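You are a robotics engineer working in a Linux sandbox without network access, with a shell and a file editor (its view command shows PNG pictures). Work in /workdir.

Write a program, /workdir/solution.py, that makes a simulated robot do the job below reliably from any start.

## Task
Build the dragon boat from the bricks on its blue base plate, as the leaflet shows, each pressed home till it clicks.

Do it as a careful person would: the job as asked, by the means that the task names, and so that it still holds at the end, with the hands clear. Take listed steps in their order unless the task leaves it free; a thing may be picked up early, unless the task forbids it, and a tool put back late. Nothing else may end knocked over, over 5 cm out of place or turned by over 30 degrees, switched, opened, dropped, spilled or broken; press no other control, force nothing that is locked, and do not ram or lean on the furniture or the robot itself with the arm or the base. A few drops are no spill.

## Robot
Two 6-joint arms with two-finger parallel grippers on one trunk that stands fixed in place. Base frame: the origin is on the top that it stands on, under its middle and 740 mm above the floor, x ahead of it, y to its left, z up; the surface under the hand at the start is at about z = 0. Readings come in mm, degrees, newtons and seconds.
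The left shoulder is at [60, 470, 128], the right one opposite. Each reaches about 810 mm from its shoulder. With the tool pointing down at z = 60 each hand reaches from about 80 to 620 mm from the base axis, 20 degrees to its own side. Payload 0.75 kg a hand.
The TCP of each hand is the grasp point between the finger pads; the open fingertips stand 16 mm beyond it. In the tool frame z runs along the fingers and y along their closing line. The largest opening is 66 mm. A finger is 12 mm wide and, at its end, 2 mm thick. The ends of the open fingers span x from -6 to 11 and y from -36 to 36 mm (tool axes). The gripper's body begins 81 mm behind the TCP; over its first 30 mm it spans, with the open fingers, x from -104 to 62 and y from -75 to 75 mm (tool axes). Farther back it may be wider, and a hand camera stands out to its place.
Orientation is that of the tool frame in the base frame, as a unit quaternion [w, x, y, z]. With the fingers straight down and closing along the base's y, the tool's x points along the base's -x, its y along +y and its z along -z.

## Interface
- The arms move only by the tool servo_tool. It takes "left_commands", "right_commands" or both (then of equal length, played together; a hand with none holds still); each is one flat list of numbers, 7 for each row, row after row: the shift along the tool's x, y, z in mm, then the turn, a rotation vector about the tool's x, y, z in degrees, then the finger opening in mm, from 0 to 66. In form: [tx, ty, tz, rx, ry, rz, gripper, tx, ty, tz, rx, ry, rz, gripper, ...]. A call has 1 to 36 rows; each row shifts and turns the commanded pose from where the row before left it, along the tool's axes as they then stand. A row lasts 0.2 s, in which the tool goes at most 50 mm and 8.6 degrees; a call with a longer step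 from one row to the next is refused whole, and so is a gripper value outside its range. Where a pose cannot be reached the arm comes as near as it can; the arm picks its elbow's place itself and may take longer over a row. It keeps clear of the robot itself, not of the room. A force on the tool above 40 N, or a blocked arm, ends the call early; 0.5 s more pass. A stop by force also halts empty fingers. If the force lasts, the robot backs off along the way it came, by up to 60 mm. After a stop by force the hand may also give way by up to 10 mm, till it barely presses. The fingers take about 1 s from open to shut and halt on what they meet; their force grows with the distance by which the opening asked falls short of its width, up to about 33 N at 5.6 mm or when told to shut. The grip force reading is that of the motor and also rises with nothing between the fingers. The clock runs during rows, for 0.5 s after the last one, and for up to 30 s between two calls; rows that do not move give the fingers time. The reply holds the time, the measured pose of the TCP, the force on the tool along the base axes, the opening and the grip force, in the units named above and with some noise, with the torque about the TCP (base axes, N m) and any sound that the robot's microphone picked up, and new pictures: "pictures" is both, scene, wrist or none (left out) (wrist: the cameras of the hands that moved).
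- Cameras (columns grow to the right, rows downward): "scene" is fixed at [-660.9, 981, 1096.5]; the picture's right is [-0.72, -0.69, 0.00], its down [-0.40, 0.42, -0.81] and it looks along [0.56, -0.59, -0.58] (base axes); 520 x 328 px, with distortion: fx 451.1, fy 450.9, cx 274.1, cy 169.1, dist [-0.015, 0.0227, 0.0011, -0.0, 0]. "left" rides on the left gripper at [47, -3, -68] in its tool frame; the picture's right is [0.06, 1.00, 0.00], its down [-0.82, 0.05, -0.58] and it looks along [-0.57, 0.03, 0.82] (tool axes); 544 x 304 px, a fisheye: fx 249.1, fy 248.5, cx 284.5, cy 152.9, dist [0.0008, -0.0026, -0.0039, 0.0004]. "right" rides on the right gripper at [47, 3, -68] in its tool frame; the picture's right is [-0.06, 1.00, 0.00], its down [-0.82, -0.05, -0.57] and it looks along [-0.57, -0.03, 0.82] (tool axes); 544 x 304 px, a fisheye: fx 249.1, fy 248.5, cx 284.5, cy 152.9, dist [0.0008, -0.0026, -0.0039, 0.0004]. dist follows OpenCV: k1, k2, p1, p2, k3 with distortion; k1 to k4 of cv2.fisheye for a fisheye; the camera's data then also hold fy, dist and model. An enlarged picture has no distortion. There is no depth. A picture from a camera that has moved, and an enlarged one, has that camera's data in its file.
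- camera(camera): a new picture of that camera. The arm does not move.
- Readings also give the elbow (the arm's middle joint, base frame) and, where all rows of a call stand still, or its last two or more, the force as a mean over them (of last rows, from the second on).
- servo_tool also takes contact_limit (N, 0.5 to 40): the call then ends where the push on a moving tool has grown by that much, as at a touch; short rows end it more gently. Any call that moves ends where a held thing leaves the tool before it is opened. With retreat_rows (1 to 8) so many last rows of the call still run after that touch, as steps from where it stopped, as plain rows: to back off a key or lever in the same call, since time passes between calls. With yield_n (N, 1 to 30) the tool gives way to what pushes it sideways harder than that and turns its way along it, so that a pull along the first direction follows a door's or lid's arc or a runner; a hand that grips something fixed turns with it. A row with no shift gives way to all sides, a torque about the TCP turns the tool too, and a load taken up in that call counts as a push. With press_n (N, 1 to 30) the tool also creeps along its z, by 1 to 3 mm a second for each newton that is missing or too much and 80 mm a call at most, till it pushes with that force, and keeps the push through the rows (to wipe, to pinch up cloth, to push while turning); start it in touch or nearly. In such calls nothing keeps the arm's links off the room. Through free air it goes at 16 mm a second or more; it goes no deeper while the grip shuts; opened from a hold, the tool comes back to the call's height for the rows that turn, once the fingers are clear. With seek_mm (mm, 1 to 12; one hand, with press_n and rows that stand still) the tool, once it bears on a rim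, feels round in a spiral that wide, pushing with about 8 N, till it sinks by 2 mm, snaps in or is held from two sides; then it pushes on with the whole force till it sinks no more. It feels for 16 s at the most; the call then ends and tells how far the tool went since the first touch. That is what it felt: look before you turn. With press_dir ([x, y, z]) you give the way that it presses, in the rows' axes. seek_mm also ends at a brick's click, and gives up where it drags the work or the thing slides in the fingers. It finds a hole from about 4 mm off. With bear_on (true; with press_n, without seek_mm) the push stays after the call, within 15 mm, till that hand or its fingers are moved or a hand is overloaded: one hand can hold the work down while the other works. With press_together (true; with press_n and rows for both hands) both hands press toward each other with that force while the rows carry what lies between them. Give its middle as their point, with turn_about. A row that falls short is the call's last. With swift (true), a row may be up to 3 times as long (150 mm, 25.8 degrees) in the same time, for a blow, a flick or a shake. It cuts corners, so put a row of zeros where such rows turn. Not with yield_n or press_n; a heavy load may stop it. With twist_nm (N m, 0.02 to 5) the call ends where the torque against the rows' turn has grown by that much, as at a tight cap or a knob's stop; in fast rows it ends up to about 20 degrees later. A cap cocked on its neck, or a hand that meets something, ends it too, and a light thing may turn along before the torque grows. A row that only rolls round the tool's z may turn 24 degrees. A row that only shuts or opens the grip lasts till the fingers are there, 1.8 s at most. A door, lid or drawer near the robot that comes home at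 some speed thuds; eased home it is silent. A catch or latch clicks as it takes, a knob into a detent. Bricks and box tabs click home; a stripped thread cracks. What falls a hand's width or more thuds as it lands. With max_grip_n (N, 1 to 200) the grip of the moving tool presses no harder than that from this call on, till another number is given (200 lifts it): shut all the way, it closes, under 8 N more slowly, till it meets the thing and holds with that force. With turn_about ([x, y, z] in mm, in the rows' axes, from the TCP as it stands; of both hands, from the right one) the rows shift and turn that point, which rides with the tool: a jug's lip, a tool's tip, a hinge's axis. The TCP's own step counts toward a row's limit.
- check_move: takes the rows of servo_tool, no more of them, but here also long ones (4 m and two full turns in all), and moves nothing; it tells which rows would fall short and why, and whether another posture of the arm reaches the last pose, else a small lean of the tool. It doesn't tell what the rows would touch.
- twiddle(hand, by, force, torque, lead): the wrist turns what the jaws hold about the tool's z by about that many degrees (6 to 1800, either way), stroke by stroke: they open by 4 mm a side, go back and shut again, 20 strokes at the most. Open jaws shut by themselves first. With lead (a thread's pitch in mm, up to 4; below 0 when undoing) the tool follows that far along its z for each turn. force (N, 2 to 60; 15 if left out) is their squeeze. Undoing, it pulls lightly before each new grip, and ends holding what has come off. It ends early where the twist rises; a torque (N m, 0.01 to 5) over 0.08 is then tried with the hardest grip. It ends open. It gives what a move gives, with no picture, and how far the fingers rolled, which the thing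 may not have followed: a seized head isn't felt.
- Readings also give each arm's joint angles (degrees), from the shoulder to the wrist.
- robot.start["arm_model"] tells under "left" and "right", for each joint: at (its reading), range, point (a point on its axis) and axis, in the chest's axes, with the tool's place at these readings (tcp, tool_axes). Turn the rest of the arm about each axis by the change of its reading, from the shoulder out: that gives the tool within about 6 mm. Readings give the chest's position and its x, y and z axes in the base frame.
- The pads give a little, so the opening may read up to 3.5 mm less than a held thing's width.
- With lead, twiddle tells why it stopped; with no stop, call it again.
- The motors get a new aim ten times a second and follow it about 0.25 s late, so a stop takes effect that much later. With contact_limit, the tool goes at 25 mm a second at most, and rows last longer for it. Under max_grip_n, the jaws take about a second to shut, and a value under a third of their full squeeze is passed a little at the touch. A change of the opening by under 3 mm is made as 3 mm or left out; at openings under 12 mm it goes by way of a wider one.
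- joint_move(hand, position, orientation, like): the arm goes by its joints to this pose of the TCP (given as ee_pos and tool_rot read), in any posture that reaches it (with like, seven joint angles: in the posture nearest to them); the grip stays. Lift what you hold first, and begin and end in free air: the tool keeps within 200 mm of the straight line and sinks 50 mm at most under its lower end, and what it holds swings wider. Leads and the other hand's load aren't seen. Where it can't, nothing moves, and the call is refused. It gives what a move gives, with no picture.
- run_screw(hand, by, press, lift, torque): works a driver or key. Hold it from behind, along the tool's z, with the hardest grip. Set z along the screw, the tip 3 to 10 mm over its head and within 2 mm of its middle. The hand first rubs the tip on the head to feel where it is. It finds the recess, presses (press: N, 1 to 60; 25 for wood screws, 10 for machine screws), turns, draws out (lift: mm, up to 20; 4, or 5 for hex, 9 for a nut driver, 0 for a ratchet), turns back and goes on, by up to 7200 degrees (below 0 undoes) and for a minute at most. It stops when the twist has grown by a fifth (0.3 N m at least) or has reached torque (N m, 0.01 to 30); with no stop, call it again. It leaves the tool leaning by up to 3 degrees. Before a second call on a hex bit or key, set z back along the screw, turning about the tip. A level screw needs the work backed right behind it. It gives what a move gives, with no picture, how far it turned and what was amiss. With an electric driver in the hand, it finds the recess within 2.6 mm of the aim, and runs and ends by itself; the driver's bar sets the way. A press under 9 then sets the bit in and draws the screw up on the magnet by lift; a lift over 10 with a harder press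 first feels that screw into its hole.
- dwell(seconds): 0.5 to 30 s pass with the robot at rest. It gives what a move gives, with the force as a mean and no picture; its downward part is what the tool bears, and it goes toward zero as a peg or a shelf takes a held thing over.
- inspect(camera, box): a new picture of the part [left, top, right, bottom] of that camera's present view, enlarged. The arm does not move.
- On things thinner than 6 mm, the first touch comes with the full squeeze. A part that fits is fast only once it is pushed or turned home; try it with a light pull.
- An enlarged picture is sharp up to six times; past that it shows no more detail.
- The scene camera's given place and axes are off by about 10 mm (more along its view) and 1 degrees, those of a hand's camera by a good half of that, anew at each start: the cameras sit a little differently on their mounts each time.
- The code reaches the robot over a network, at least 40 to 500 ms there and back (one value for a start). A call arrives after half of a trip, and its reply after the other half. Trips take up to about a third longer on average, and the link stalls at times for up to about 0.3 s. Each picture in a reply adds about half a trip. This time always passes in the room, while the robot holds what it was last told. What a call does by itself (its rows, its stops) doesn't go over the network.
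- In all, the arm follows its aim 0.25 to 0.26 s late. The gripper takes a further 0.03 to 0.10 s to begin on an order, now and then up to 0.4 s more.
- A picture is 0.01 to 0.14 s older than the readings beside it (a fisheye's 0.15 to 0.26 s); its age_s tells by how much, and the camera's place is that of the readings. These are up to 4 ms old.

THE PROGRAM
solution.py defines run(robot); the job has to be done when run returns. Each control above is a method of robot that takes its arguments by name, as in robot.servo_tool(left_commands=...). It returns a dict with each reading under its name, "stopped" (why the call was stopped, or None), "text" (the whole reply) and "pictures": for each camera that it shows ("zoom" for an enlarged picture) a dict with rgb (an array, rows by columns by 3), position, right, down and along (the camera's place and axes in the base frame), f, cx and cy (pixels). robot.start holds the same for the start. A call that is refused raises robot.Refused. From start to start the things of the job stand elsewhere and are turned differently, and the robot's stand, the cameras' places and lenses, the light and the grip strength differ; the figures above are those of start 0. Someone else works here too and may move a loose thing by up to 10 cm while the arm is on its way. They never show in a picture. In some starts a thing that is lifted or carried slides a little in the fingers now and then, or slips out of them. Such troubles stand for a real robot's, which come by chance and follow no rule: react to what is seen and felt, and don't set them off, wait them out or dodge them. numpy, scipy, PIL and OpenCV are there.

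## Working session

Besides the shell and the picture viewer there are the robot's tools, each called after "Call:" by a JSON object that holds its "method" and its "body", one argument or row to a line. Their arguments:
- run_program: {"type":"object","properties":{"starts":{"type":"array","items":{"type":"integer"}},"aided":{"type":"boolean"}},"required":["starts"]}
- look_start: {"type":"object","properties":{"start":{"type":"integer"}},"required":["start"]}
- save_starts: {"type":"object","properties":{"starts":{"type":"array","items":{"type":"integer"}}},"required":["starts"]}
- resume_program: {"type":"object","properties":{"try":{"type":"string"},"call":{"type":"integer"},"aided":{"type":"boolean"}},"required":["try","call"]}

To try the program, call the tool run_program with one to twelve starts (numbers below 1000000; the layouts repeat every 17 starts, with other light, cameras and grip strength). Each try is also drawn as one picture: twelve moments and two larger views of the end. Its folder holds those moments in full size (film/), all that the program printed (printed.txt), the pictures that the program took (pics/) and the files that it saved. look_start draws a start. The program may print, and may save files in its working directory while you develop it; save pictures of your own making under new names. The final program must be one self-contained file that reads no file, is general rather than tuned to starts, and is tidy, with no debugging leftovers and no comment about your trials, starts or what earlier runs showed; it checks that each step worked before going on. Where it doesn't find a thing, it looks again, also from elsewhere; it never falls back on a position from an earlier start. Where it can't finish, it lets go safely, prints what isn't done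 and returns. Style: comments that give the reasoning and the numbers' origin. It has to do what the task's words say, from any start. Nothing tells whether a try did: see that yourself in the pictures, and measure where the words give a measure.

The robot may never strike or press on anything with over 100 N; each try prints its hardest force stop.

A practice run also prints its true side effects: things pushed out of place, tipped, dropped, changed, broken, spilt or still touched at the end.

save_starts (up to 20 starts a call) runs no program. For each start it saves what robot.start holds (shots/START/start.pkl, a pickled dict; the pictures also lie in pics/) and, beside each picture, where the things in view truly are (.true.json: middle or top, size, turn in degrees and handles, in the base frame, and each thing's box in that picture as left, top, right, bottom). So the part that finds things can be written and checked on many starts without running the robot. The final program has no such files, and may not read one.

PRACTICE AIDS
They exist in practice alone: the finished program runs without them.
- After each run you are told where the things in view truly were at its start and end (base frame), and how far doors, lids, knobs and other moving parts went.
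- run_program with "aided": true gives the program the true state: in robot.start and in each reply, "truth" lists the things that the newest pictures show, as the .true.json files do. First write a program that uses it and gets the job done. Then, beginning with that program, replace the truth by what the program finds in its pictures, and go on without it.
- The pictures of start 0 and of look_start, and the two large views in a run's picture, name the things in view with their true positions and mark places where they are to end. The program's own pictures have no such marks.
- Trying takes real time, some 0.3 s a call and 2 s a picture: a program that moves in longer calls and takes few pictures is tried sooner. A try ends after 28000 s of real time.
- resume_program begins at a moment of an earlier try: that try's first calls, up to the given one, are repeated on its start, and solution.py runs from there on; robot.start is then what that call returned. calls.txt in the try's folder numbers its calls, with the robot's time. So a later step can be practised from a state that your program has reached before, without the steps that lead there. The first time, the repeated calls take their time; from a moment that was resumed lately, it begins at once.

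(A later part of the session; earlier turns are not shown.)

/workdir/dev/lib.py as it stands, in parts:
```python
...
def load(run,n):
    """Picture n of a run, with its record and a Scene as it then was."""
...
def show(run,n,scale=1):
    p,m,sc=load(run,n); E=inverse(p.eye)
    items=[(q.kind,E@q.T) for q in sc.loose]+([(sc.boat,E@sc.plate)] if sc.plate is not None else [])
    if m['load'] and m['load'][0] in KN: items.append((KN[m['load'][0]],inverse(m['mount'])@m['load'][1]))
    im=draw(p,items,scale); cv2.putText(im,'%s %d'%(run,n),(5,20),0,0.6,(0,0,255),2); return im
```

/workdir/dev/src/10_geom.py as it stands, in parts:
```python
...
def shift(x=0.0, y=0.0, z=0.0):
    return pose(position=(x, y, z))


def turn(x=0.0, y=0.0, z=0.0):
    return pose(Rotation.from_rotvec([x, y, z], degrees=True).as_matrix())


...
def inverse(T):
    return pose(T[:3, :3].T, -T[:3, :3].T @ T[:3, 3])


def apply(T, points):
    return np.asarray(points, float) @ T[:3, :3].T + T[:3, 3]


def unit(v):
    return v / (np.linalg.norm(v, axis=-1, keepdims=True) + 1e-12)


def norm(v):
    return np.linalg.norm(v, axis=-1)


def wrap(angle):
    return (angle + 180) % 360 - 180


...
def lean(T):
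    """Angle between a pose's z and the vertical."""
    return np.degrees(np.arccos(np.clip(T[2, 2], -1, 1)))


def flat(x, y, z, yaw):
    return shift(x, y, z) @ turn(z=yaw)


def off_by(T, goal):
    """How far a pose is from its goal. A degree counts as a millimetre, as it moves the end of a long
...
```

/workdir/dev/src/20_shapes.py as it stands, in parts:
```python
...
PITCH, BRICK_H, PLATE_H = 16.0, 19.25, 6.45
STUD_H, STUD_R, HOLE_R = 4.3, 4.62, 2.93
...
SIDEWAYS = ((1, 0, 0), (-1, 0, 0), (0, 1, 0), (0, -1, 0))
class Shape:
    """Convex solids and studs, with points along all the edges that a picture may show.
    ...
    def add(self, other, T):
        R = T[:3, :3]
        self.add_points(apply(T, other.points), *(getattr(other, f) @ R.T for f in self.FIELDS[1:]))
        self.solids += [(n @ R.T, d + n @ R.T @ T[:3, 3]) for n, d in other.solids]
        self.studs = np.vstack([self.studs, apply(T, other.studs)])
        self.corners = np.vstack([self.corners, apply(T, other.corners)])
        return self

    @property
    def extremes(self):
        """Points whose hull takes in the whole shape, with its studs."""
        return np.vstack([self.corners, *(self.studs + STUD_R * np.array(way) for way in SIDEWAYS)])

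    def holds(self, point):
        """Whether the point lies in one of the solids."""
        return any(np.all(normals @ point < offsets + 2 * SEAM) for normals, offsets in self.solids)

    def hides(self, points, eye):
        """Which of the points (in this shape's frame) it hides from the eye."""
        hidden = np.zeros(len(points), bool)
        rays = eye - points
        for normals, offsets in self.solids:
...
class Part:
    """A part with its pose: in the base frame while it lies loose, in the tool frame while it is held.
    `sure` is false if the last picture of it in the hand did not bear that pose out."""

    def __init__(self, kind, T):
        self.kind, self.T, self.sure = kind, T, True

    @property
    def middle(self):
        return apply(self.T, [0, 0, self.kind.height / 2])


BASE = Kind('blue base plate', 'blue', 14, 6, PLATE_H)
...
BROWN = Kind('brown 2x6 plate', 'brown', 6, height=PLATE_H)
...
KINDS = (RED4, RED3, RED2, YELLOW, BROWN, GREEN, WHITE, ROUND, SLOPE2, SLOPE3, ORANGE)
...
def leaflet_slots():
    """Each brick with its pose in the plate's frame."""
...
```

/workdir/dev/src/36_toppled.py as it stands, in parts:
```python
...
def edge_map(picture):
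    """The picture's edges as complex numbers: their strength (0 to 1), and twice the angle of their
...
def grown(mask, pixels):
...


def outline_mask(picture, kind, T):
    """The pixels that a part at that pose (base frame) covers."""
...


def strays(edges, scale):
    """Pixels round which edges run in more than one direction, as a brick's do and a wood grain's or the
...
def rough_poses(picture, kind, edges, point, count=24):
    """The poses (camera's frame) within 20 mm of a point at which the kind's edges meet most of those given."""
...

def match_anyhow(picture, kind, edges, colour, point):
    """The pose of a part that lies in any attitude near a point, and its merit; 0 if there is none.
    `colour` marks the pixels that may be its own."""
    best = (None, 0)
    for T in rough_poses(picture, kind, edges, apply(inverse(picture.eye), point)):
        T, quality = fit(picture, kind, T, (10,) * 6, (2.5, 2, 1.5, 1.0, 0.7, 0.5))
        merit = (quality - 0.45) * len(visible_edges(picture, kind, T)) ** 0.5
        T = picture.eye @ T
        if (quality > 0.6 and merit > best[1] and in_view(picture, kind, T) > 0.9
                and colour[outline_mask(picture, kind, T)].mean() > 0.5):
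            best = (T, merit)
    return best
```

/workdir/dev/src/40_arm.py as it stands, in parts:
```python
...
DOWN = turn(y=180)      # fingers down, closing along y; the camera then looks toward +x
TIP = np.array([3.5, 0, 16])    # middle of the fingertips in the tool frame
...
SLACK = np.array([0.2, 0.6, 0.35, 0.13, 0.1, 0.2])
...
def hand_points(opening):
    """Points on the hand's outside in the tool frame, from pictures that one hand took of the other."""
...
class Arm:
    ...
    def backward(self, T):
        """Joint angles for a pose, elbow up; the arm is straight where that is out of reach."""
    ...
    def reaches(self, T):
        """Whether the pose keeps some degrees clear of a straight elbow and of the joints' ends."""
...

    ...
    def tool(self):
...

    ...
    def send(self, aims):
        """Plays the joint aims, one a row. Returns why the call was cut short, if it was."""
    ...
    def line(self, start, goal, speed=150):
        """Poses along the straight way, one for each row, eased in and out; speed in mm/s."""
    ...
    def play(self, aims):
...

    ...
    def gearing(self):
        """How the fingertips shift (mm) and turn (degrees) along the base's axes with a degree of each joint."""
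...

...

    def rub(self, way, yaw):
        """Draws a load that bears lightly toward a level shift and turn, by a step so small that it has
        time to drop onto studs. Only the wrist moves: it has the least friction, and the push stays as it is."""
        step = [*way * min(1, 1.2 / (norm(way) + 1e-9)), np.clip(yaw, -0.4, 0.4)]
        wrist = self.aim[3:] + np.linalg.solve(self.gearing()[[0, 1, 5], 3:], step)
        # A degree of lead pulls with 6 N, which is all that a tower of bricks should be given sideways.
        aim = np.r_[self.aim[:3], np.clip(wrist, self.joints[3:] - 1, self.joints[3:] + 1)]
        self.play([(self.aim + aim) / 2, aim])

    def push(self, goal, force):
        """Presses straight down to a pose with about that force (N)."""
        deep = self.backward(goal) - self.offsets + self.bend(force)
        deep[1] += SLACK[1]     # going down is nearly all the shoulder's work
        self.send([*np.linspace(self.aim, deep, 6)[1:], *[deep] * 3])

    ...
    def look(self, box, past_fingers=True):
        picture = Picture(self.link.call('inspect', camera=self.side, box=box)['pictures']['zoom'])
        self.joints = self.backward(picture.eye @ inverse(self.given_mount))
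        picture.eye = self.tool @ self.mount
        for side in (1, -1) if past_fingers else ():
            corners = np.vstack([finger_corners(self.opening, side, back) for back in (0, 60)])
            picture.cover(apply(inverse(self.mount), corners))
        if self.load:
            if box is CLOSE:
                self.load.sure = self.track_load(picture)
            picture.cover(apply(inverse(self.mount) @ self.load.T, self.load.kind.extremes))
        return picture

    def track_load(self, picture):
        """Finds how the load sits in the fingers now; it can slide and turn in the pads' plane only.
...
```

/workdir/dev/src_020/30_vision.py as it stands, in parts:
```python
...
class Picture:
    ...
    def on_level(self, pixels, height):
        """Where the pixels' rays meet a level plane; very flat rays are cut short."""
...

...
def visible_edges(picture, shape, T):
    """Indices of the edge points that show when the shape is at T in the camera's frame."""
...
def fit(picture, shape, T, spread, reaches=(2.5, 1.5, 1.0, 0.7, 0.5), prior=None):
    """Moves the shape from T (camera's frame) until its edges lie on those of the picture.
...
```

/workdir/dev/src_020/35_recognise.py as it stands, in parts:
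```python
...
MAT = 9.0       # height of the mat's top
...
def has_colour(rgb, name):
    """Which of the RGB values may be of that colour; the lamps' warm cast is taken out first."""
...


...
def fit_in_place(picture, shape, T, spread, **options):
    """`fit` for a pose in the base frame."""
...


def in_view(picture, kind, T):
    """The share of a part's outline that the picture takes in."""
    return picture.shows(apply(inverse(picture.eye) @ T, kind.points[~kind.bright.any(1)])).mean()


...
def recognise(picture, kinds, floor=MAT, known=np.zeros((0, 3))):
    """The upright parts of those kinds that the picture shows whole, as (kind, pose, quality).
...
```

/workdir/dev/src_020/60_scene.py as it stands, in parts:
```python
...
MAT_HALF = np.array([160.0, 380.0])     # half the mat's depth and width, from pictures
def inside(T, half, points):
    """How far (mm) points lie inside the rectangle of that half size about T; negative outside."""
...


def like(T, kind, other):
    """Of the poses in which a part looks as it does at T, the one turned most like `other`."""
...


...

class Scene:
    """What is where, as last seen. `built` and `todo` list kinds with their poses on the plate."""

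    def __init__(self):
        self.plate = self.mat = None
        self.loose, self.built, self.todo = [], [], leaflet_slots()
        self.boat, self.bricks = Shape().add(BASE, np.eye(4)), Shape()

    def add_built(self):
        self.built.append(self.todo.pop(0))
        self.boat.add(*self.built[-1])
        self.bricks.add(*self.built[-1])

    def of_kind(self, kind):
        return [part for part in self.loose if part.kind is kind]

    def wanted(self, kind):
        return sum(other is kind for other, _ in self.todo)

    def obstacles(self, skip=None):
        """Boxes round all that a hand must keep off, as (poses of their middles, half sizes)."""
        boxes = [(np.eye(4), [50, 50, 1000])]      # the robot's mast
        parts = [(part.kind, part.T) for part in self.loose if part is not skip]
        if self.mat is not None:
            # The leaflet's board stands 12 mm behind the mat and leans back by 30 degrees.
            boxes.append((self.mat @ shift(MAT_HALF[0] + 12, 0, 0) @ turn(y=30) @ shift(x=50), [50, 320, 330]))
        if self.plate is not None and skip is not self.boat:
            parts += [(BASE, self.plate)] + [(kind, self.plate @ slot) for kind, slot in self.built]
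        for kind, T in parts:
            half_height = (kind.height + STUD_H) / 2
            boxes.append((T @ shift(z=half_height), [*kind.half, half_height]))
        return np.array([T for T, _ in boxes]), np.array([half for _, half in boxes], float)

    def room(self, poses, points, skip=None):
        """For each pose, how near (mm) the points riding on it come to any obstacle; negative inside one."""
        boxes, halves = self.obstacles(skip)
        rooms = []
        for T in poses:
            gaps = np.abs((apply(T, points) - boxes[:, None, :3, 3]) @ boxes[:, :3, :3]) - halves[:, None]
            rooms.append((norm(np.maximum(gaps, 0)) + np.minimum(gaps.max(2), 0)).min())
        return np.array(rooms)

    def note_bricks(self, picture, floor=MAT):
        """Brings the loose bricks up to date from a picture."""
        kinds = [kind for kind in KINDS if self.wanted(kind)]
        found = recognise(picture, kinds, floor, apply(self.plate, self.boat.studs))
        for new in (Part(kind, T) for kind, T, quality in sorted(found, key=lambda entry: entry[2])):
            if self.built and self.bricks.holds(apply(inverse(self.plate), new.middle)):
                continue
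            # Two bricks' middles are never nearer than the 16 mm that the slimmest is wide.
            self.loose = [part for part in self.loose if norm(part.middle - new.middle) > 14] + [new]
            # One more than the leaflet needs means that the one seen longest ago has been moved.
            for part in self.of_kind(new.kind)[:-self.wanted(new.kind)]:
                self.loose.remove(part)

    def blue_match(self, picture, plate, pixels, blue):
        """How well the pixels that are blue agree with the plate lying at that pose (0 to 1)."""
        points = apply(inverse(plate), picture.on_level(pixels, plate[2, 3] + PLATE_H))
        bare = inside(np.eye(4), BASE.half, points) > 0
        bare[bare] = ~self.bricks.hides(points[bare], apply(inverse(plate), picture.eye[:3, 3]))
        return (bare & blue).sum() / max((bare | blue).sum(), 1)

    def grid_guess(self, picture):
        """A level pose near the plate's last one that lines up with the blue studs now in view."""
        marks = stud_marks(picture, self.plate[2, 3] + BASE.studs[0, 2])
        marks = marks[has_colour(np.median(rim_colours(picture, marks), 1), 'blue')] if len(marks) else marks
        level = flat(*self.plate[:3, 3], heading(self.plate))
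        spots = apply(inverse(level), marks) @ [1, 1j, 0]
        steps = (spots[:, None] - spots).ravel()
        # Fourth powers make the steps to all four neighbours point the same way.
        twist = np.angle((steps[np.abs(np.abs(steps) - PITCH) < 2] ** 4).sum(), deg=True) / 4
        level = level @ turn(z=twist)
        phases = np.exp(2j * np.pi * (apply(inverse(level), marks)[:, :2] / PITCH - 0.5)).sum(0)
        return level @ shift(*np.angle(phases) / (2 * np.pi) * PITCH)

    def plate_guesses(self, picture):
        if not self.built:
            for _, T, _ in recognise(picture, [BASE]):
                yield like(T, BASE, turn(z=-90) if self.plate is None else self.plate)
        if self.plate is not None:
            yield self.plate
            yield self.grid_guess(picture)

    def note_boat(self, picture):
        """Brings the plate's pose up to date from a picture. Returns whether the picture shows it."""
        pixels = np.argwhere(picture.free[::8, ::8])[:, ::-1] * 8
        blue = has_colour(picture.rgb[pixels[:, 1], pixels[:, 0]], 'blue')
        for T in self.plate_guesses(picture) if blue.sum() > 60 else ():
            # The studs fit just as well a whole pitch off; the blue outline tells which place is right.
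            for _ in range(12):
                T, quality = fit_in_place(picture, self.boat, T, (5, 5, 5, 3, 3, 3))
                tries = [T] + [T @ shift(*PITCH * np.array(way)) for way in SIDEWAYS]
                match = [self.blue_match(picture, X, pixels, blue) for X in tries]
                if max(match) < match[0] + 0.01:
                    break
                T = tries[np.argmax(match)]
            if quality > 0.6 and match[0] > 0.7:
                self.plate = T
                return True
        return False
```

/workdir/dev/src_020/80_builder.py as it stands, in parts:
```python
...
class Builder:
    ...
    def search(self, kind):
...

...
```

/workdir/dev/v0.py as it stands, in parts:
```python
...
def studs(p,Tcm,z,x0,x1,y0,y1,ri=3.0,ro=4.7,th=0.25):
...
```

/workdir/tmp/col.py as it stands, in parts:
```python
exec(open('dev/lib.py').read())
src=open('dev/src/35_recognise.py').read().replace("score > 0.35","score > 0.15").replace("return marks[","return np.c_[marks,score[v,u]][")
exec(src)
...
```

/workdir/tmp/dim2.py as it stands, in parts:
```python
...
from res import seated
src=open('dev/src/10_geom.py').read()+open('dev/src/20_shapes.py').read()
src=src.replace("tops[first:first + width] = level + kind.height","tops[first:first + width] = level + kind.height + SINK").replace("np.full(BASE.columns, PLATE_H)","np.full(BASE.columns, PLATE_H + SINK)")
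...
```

View /workdir/tmp/a.png

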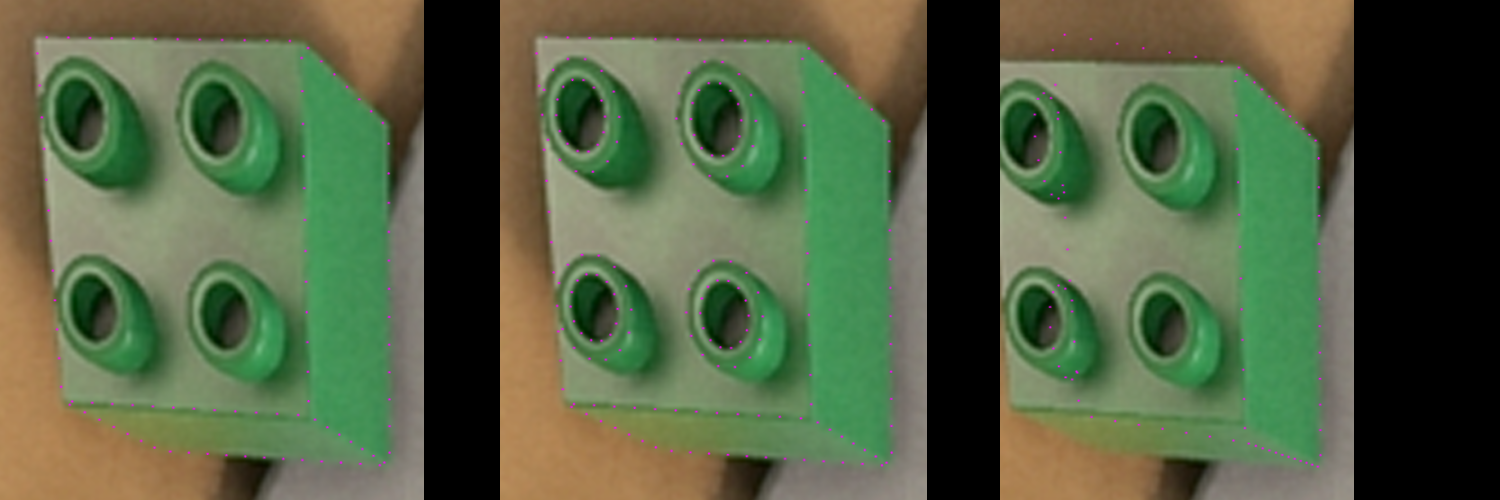

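```bash
cd /workdir && python - <<'E'
def edit(p):
    global s,path
    path=p; s=open(p).read()
def rep(a,b):
    global s
    assert s.count(a)==1,(s.count(a),a); s=s.replace(a,b)
def between(a,b,new):
    global s
    i=s.index(a); j=s.index(b,i) if b else len(s); s=s[:i]+new+s[j:]
def save(): open(path,'w').write(s)

edit('dev/src/36_toppled.py')
between("def match_anyhow(",None,'''def match_anyhow(picture, kind, edges, colour, points):
    """The best pose for a part that lies in any attitude near one of the points, and its quality.
    `colour` marks the pixels that may be its own."""
    best = (0, None, 0)
    for point in points:
        for T in rough_poses(picture, kind, edges, apply(inverse(picture.eye), point)):
            T, quality = fit(picture, kind, T, (10,) * 6, (2.5, 2, 1.5, 1.0, 0.7, 0.5))
            # A wrong pose finds up to 45 % of its edges by chance; what it finds beyond that counts.
            merit, T = (quality - 0.45) * len(visible_edges(picture, kind, T)), picture.eye @ T
            if (quality > 0.6 and merit > best[0] and in_view(picture, kind, T) > 0.9
                    and colour[outline_mask(picture, kind, T)].mean() > 0.5):
                best = (merit, T, quality)
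    return best[1:]
''')
save()

edit('dev/src/20_shapes.py')
rep("`sure` is false if the last picture of it in the hand did not bear that pose out.","`doubts` counts the pictures in a row that did not show it so in the hand.")
rep("self.kind, self.T, self.sure = kind, T, True","self.kind, self.T, self.doubts = kind, T, 0")
rep('''    def holds(self, point):''','''    @property
    def outline(self):
        """The edge points, less those on the studs' tops."""
        return self.points[~self.bright.any(1)]

    def holds(self, point):''')
save()

edit('dev/src/35_recognise.py')
rep("kind.points[~kind.bright.any(1)]","kind.outline")
save()

edit('dev/src/40_arm.py')
rep("self.load.sure = self.track_load(picture)","self.load.doubts = 0 if self.track_load(picture) else self.load.doubts + 1")
between("    def rub(self","    def push(self",'''    def rub(self, way, yaw, afresh):
        """Draws a load that bears lightly by a level shift and turn, at 3 mm/s so that it has time to drop
        onto studs. Only the wrist moves: it has the least friction, and the push stays as it is."""
        change = np.r_[0, 0, 0, np.linalg.solve(self.gearing()[[0, 1, 5], 3:], [*way, yaw])]
        # A joint that has not followed keeps its lead, up to 0.8 degrees: 5 N is enough for a tower of bricks.
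        lead = np.clip(0 if afresh else (self.aim - self.joints) * np.sign(change), SLACK, 0.8)
        start = np.r_[self.aim[:3], self.joints[3:]] + np.sign(change) * lead
        self.play(np.linspace(start, start + change, int(norm(way) / 0.6) + 2))

''')
rep('''        """Presses straight down to a pose with about that force (N)."""''','''        """Presses straight down to a pose with about that force (N). Returns why it was cut short, if it was."""''')
rep("        self.send([*np.linspace(self.aim, deep, 6)[1:], *[deep] * 3])","        return self.send([*np.linspace(self.aim, deep, 6)[1:], *[deep] * 3])")
save()

edit('dev/src/60_scene.py')
between('class Scene:','    def room(self','''class Scene:
    """What is where, as last seen. `built` and `todo` list kinds with their poses on the plate;
    `lost` is where a brick last was that has gone missing since the last search."""

    def __init__(self):
        self.plate = self.mat = self.lost = None
        self.loose, self.built, self.todo = [], [], leaflet_slots()
        self.boat, self.bricks = Shape().add(BASE, np.eye(4)), Shape()

    def add_built(self, part):
        self.loose.remove(part)
        self.built.append(self.todo.pop(0))
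        self.boat.add(*self.built[-1])
        self.bricks.add(*self.built[-1])

    def add_loose(self, new):
        if self.bricks.holds(apply(inverse(self.plate), new.middle)):
            return
        # Two bricks' middles are never nearer than the 16 mm that the slimmest is wide.
        self.loose = [part for part in self.loose if norm(part.middle - new.middle) > 14] + [new]
        # One more than the leaflet needs means that the one seen longest ago has been moved.
        for part in self.of_kind(new.kind)[:-self.wanted(new.kind)]:
            self.loose.remove(part)

    def lose(self, part):
        self.loose.remove(part)
        self.lost = part.middle

    def of_kind(self, kind):
        return [part for part in self.loose if part.kind is kind]

    def wanted(self, kind):
        return sum(other is kind for other, _ in self.todo)

    def missing(self):
        return [kind for kind in KINDS if len(self.of_kind(kind)) < self.wanted(kind)]

    def over_plate(self, point, margin=0):
        return inside(self.plate, BASE.half, point) > -margin

    def ground(self, points):
        """The height of the mat or the table under points."""
        return MAT * (inside(self.mat, MAT_HALF, points) > 0)

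    def parts(self, skip=None):
        """Every part with its pose; `skip` is a loose one, or the boat, to be left out."""
        parts = [(part.kind, part.T) for part in self.loose if part is not skip]
        if self.plate is not None and skip is not self.boat:
            parts += [(BASE, self.plate)] + [(kind, self.plate @ slot) for kind, slot in self.built]
        return parts

    def obstacles(self, skip):
        """Boxes round all that a hand must keep off, as (poses of their middles, half sizes)."""
        boxes = [(np.eye(4), [50, 50, 1000])]      # the robot's mast
        if self.mat is not None:
            # The leaflet's board stands 12 mm behind the mat and leans back by 30 degrees.
            boxes.append((self.mat @ shift(MAT_HALF[0] + 12, 0, 0) @ turn(y=30) @ shift(x=50), [50, 320, 330]))
        for kind, T in self.parts(skip):
            half_height = (kind.height + STUD_H) / 2
            boxes.append((T @ shift(z=half_height), [*kind.half, half_height]))
        return np.array([T for T, _ in boxes]), np.array([half for _, half in boxes], float)

''')
between('    def note_bricks(self','    def blue_match','''    def note_bricks(self, picture, floor=MAT):
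        """Brings the upright loose bricks up to date from a picture."""
        kinds = [kind for kind in KINDS if self.wanted(kind)]
        found = recognise(picture, kinds, floor, apply(self.plate, self.boat.studs))
        for kind, T, _ in sorted(found, key=lambda entry: entry[2]):
            self.add_loose(Part(kind, T))

    def clues(self, picture, kind, skip=None):
        """What may belong to a brick of that kind and to no known part: edges, pixels of its colour,
        and the pixels that are clear of other bricks."""
        bricks, plate = np.zeros((2, *picture.free.shape), bool)
        for other, T in self.parts(skip):
            # Grown by 9 pixels, some 5 mm, for what two looks may differ by.
            known = plate if other is BASE else bricks
            known |= grown(outline_mask(picture, other, T), 9) & has_colour(picture.rgb, other.colour)
        colour = has_colour(picture.rgb, kind.colour) & ~bricks & ~plate
        solid = ~grown(~colour, 2)      # without glints and thin fringes
        return edge_map(picture) * grown(solid, 4), colour, ~grown(bricks, 3)

    def find_strays(self, picture, kind):
        """Yields bricks of that kind that the picture seems to show in any attitude, and that are not known."""
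        edges, colour, clear = self.clues(picture, kind)
        pixels = strays(edges * clear, picture.f / (picture.eye[2, 3] - MAT))
        # The leaflet, just behind the mat, has pictures of bricks.
        pixels = pixels[apply(inverse(self.mat), picture.on_level(pixels, MAT + 10))[:, 0] < MAT_HALF[0] + 8]
        for pixel in pixels[:6]:
            points = [picture.on_level([pixel], MAT + height)[0] for height in (10, 35, 60, 90)]
            points = points[:1] + [point for point in points[1:] if self.over_plate(point, 10)]
            T, _ = match_anyhow(picture, kind, edges, colour, points)
            if T is not None and all(norm(part.middle - Part(kind, T).middle) > 14 for part in self.loose):
                yield Part(kind, T)

    def find_again(self, picture, part):
        """The pose, in any attitude, of a part that lies about where it was seen; None if it does not show."""
        edges, colour, _ = self.clues(picture, part.kind, part)
        T, quality = match_anyhow(picture, part.kind, edges, colour, [part.middle])
        return T if quality > 0.66 else None

''')
between("        for T in self.plate_guesses(picture) if",None,'''        unmoved = None
        for T in self.plate_guesses(picture):
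            # The studs fit just as well a whole pitch off; the blue outline tells which place is right.
            for _ in range(12):
                T, quality = fit_in_place(picture, self.boat, T, (5, 5, 5, 3, 3, 3))
                if unmoved is None and quality > 0.75 and self.plate is not None and off_by(T, self.plate) < 6:
                    unmoved = T
                tries = [T] + [T @ shift(*PITCH * np.array(way)) for way in SIDEWAYS]
                match = [self.blue_match(picture, X, pixels, blue) for X in tries]
                if max(match) < match[0] + 0.01:
                    break
                T = tries[np.argmax(match)]
            if quality > 0.6 and match[0] > 0.7 and blue.sum() > 60:
                self.plate = T
                return True
        # Close to a tall boat little blue shows, and that in shadow; but then its bricks leave no doubt.
        if unmoved is not None and self.built:
            self.plate = unmoved
        return self.plate is not None and self.plate is unmoved
''')
save()
E
cat > dev/src/70_plan.py <<'E'


# ---------------------------------------------------------------- planning
ABOVE = 30      # height from which a brick is lined up: its underside clears a neighbour's studs (23.6)


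def grip_at(point, yaw=0, tilt=0):
    """The tool's pose in a part's frame: the fingertips at that point, leaning about their closing line."""
    return flat(*point, yaw) @ DOWN @ turn(y=tilt) @ shift(*-TIP)


def tilt_of(G):
    """How far a tool leans about its closing line; positive with the camera's side up."""
    return np.degrees(np.arctan2(G[2, 0], -G[2, 2]))


def grip_point(kind):
    """Where the fingertips hold a brick: over the middle of what will bear it, and above the studs beside
    its place. Only the thin oars have to be taken a little lower than those studs' tops."""
    return np.array([-PITCH / 2 if kind.columns == 3 else 0, 0, 3.7 if kind is BROWN else 7])


def width_in(kind, grip):
    """A part's size along the closing line."""
    return np.ptp(kind.extremes @ grip[:3, 1])


def quarters(T):
    """How many quarter turns a part is from standing upright."""
    return round(lean(T) / 90)


def fit_to_press(kind, grip):
    """Whether a brick so held can be pressed home: upright, across its rows and near the right point."""
    off = np.abs(apply(grip, TIP) - grip_point(kind))
    return lean(grip) > 172 and abs(grip[1, 1]) > 0.97 and off[0] < 6 and off[2] < (2 if kind is BROWN else 5)


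def can_work(arm, G):
    """Whether the arm reaches a tool pose and the way in to it."""
    return arm.reaches(G) and arm.reaches(G @ shift(z=-45))


def can_press(arm, kind, grip, place):
    return fit_to_press(kind, grip) and can_work(arm, place @ grip)


def opening_for(scene, G, width, part=None):
    """The widest opening, 3 to 8 mm a side, that leaves the hand clear of other things, and the room left."""
    for opening in np.minimum(width + np.array([16, 12, 9, 6]), 66):
        room = scene.room([G, G @ shift(z=-15)], hand_points(opening), part).min()
        if room > 2.5:
            break
    # A brick may be seen up to 5 mm too low, and the hand that follows it is then no lower in truth.
    points = apply(G, hand_points(opening))
    return opening, min(room, (points[:, 2] - scene.ground(points)).min() + 5)


def letting_go(kind, grip):
    """How to set a part so held on a level surface, so that it ends as near upright as the hand's bulk allows.

    Returns its pose as the fingers open and once it has settled, with the fingertips over the origin,
    and how far its middle sinks in between.
    """
    tilts = tilt_of(grip) + np.arange(0, 360, 2)
    ups = np.array([np.sin(np.radians(tilts)), 0 * tilts, -np.cos(np.radians(tilts))])    # in the tool frame
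    body, hand = shift(*-TIP) @ inverse(grip), hand_points(width_in(kind, grip) + 8) - TIP
    floors = (apply(body, kind.extremes) @ ups).min(0)
    heights = apply(body, [0, 0, kind.height / 2]) @ ups - floors
    options = []
    # The hand has to stay above the surface even if it leans 3 degrees (0.05) more than meant.
    for start in np.flatnonzero((hand @ ups + 0.05 * hand[:, 2:] > np.minimum(floors, -1)).all(0)):
        end = start
        while (lower := min((end, end - 1, end + 1), key=lambda n: heights[n % len(tilts)])) != end:
            end = lower
        end %= len(tilts)
        options.append((round(abs(wrap(2 * end)) / 90), heights[start] - heights[end], start, end))
    _, fall, *ends = min(options)
    return *(shift(z=-floors[n]) @ DOWN @ turn(y=tilts[n]) @ body for n in ends), fall


class Hold:
    """A way for an arm to take a part. `T` is the part's pose, turned as the grip has it."""

    def __init__(self, arm, part, T, grip):
        self.arm, self.part, self.T, self.grip = arm, part, T, grip

    def gets_on(self, place):
        """Whether it serves to press the brick home at that place, or to turn a toppled one toward upright."""
        if quarters(self.T) == 0:
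            return can_press(self.arm, self.part.kind, self.grip, place)
        return quarters(letting_go(self.part.kind, self.grip)[1]) < quarters(self.T)


def grips(kind, T):
    """Yields ways to grip a part that lies at T, in its own frame.

    An upright one is taken from above; a leaning hand reaches farther, and a crosswise one may fit where the
    other does not. A toppled one is taken along a level line across it, about which the hand can then turn
    it: the hand may lean by 50 degrees toward its camera and by 38 toward its housing.
    """
    point, yaws = grip_point(kind), np.arange(0, 360, 90)
    if quarters(T) == 0:
        for yaw, tilt in itertools.product(yaws, (0, 15, -15, 30, -30)):
            yield grip_at(point * [yaw % 180 == 0, 1, 1], yaw, tilt)
        return
    for yaw in yaws + (kind.form == 'round') * np.degrees(np.arctan2(T[2, 1], T[2, 0])):
        middle = [point[0] * (yaw % 180 == 0), 0, kind.height / 2]
        square = T @ grip_at(middle, yaw)
        if abs(square[2, 1]) < 0.5:
            yield from (grip_at(middle, yaw, tilt - tilt_of(square)) for tilt in (0, 20, 30, 38, -25, -40, -50))


def holds(arms, part):
    """Yields the ways to take a brick that are within reach."""
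    for T in (part.T @ turn(z=angle) for angle in part.kind.turns):
        for grip in grips(part.kind, T):
            if width_in(part.kind, grip) < (64 if quarters(T) else 56):
                yield from (Hold(arm, part, T, grip) for arm in arms if can_work(arm, T @ grip))


def choose_hold(scene, arms, parts, berth):
    """The best way to take one of the parts, given where the plate is to lie; None if there is none."""
    options = []
    for hold in (hold for part in parts for hold in holds(arms, part)):
        arm, kind, G = hold.arm, hold.part.kind, hold.T @ hold.grip
        room, place = opening_for(scene, G, width_in(kind, hold.grip), hold.part)[1], berth @ scene.slot_for(kind)
        # In rising order of weight: little wrist roll and lean, the brick and its place near the arm, room
        # for the fingers, no need to pass it on; for a toppled one a short fall, and headway.
        cost = (abs(arm.backward(G)[5]) / 50 + (180 - lean(G)) / 5 + norm(G[:3, 3] - arm.shoulder) / 100
                + 10 * max(0, 2.5 - room) + 50 * (not hold.gets_on(place)))
        if quarters(hold.T):
            _, settled, fall = letting_go(kind, hold.grip)
            cost += 4 * fall + 100 * quarters(settled)
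        else:
            cost += norm(place[:3, 3] - arm.shoulder) / 10
        if room > -3:
            options.append((cost, hold))
    return min(options, key=lambda option: option[0])[1] if options else None


def lies_well(scene, plate, margin):
    """Whether the plate lies level with the mat under the boat's whole keel and that far round it."""
    keel = apply(plate, [[x, 0, 0] for x in (-6 * PITCH, 6 * PITCH)])
    return lean(plate) < 2.5 and inside(scene.mat, MAT_HALF, keel).min() > margin


def in_the_way(scene, plate):
    """The loose bricks that are within 6 mm of the plate's outline, were it to lie there."""
    return [part for part in scene.loose
            if inside(plate, BASE.half, apply(part.T, part.kind.outline[::3])).max() > -6]


def choose_berth(scene, arms):
    """Where the plate is to lie: where it is, if no press can tip it there and all its places are in reach.
    Else near there, square between the arms, with few bricks to be cleared."""
    # The keel is a pitch wide to either side, and a plate that is still bare will creep by some 12 mm.
    if lies_well(scene, scene.plate, PITCH + 12 * (not scene.built)) and all(
            any(can_work(arm, scene.plate @ slot @ grip_at(grip_point(kind), yaw)) for arm in arms for yaw in (0, 180))
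            for kind, slot in scene.todo):
        return scene.plate
    options = []
    for x, y, yaw in itertools.product(range(180, 290, 5), range(-120, 121, 10), range(-115, -64, 5)):
        T = flat(x, y, MAT, yaw)
        if lies_well(scene, T, PITCH + 20):
            options.append((norm(T[:2, 3] - scene.plate[:2, 3]) + 2 * abs(y) + 1.5 * abs(yaw + 90), T))
    options.sort(key=lambda option: option[0])
    _, berth = min(options[:600], key=lambda option: option[0] + 60 * len(in_the_way(scene, option[1])))
    return like(berth, BASE, scene.plate)


def choose_boat_grip(scene, arms, berth):
    """An arm, a grip on the plate and the opening that passes round it: by four rows of its middle studs
    while it is bare, later by a brick near its middle."""
    ways = [(slot @ grip_at(grip_point(kind), yaw), 42) for kind, slot in scene.built for yaw in (0, 180)
            if kind is not BROWN] or [(grip_at((0, 0, PLATE_H + 0.8), yaw), 61) for yaw in range(0, 360, 90)]
    options = []
    for arm, (grip, opening) in itertools.product(arms, ways):
        ends = ((scene.plate @ grip, None if scene.built else scene.boat), (berth @ grip, scene.boat))
        if all(can_work(arm, G) and scene.room([G], hand_points(opening), skip)[0] > 2 for G, skip in ends):
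            cost = abs(arm.backward(berth @ grip)[5]) + norm(scene.plate[:3, 3] - arm.shoulder) + 5 * norm(grip[:2, 3])
            options.append((cost, arm, grip, opening))
    return min(options, key=lambda option: option[0])[1:] if options else None


def free_spots(scene, arm, near, berth):
    """Yields the load's poses, as it is let go and once it has settled, at free spots on the mat that the arm
    can reach; those nearest to a point first."""
    kind, grip = arm.load.kind, inverse(arm.load.T)
    release, settled, _ = letting_go(kind, grip)
    x, y = np.mgrid[-MAT_HALF[0]:MAT_HALF[0]:10, -MAT_HALF[1]:MAT_HALF[1]:10]
    points = apply(scene.mat, np.c_[x.ravel(), y.ravel(), 0 * x.ravel()])
    points = points[scene.room([shift(*point) for point in points], [[0, 0, 3]]) > kind.half.min() + 6]
    outline, hand = apply(settled, kind.outline[::2]), hand_points(width_in(kind, grip) + 8)
    for point, yaw in itertools.product(points[np.argsort(norm(points - near))], range(0, 360, 30)):
        T = flat(*point, yaw)
        if (inside(scene.mat, MAT_HALF, apply(T, outline)).min() > 4 and can_work(arm, T @ release @ grip)
                and inside(berth, BASE.half, apply(T, outline)).max() < -12
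                and scene.room([T], outline)[0] > 6 and scene.room([T @ release @ grip], hand)[0] > 4):
            yield T @ release, T @ settled


def choose_spot(scene, arms, arm, berth):
    """Where to put down the arm's load: if possible where an arm can get on with it, even if it ends 8 mm
    farther from that arm than meant. The plate lies, or is to lie, at `berth`."""
    kind = arm.load.kind
    place = berth @ scene.slot_for(kind)
    spots = list(itertools.islice(free_spots(scene, arm, (2 * place[:3, 3] + arm.tool[:3, 3]) / 3, berth), 1500))
    for spot in spots[::3]:
        for hold in holds(arms, Part(kind, spot[1])):
            G = hold.T @ hold.grip
            if (hold.gets_on(place) and opening_for(scene, G, width_in(kind, hold.grip))[1] > 2.5
                    and can_work(hold.arm, shift(*8 * unit(G[:3, 3] - hold.arm.shoulder)) @ G)):
                return spot
    return spots[0] if spots else None
E
python - <<'E'
p='/workdir/dev/src/60_scene.py'; s=open(p).read()
s=s.replace('''    def missing(self):''','''    def slot_for(self, kind):
        return next(slot for other, slot in self.todo if other is kind)

    def missing(self):''')
open(p,'w').write(s)
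E
```

```text
(no output)
```

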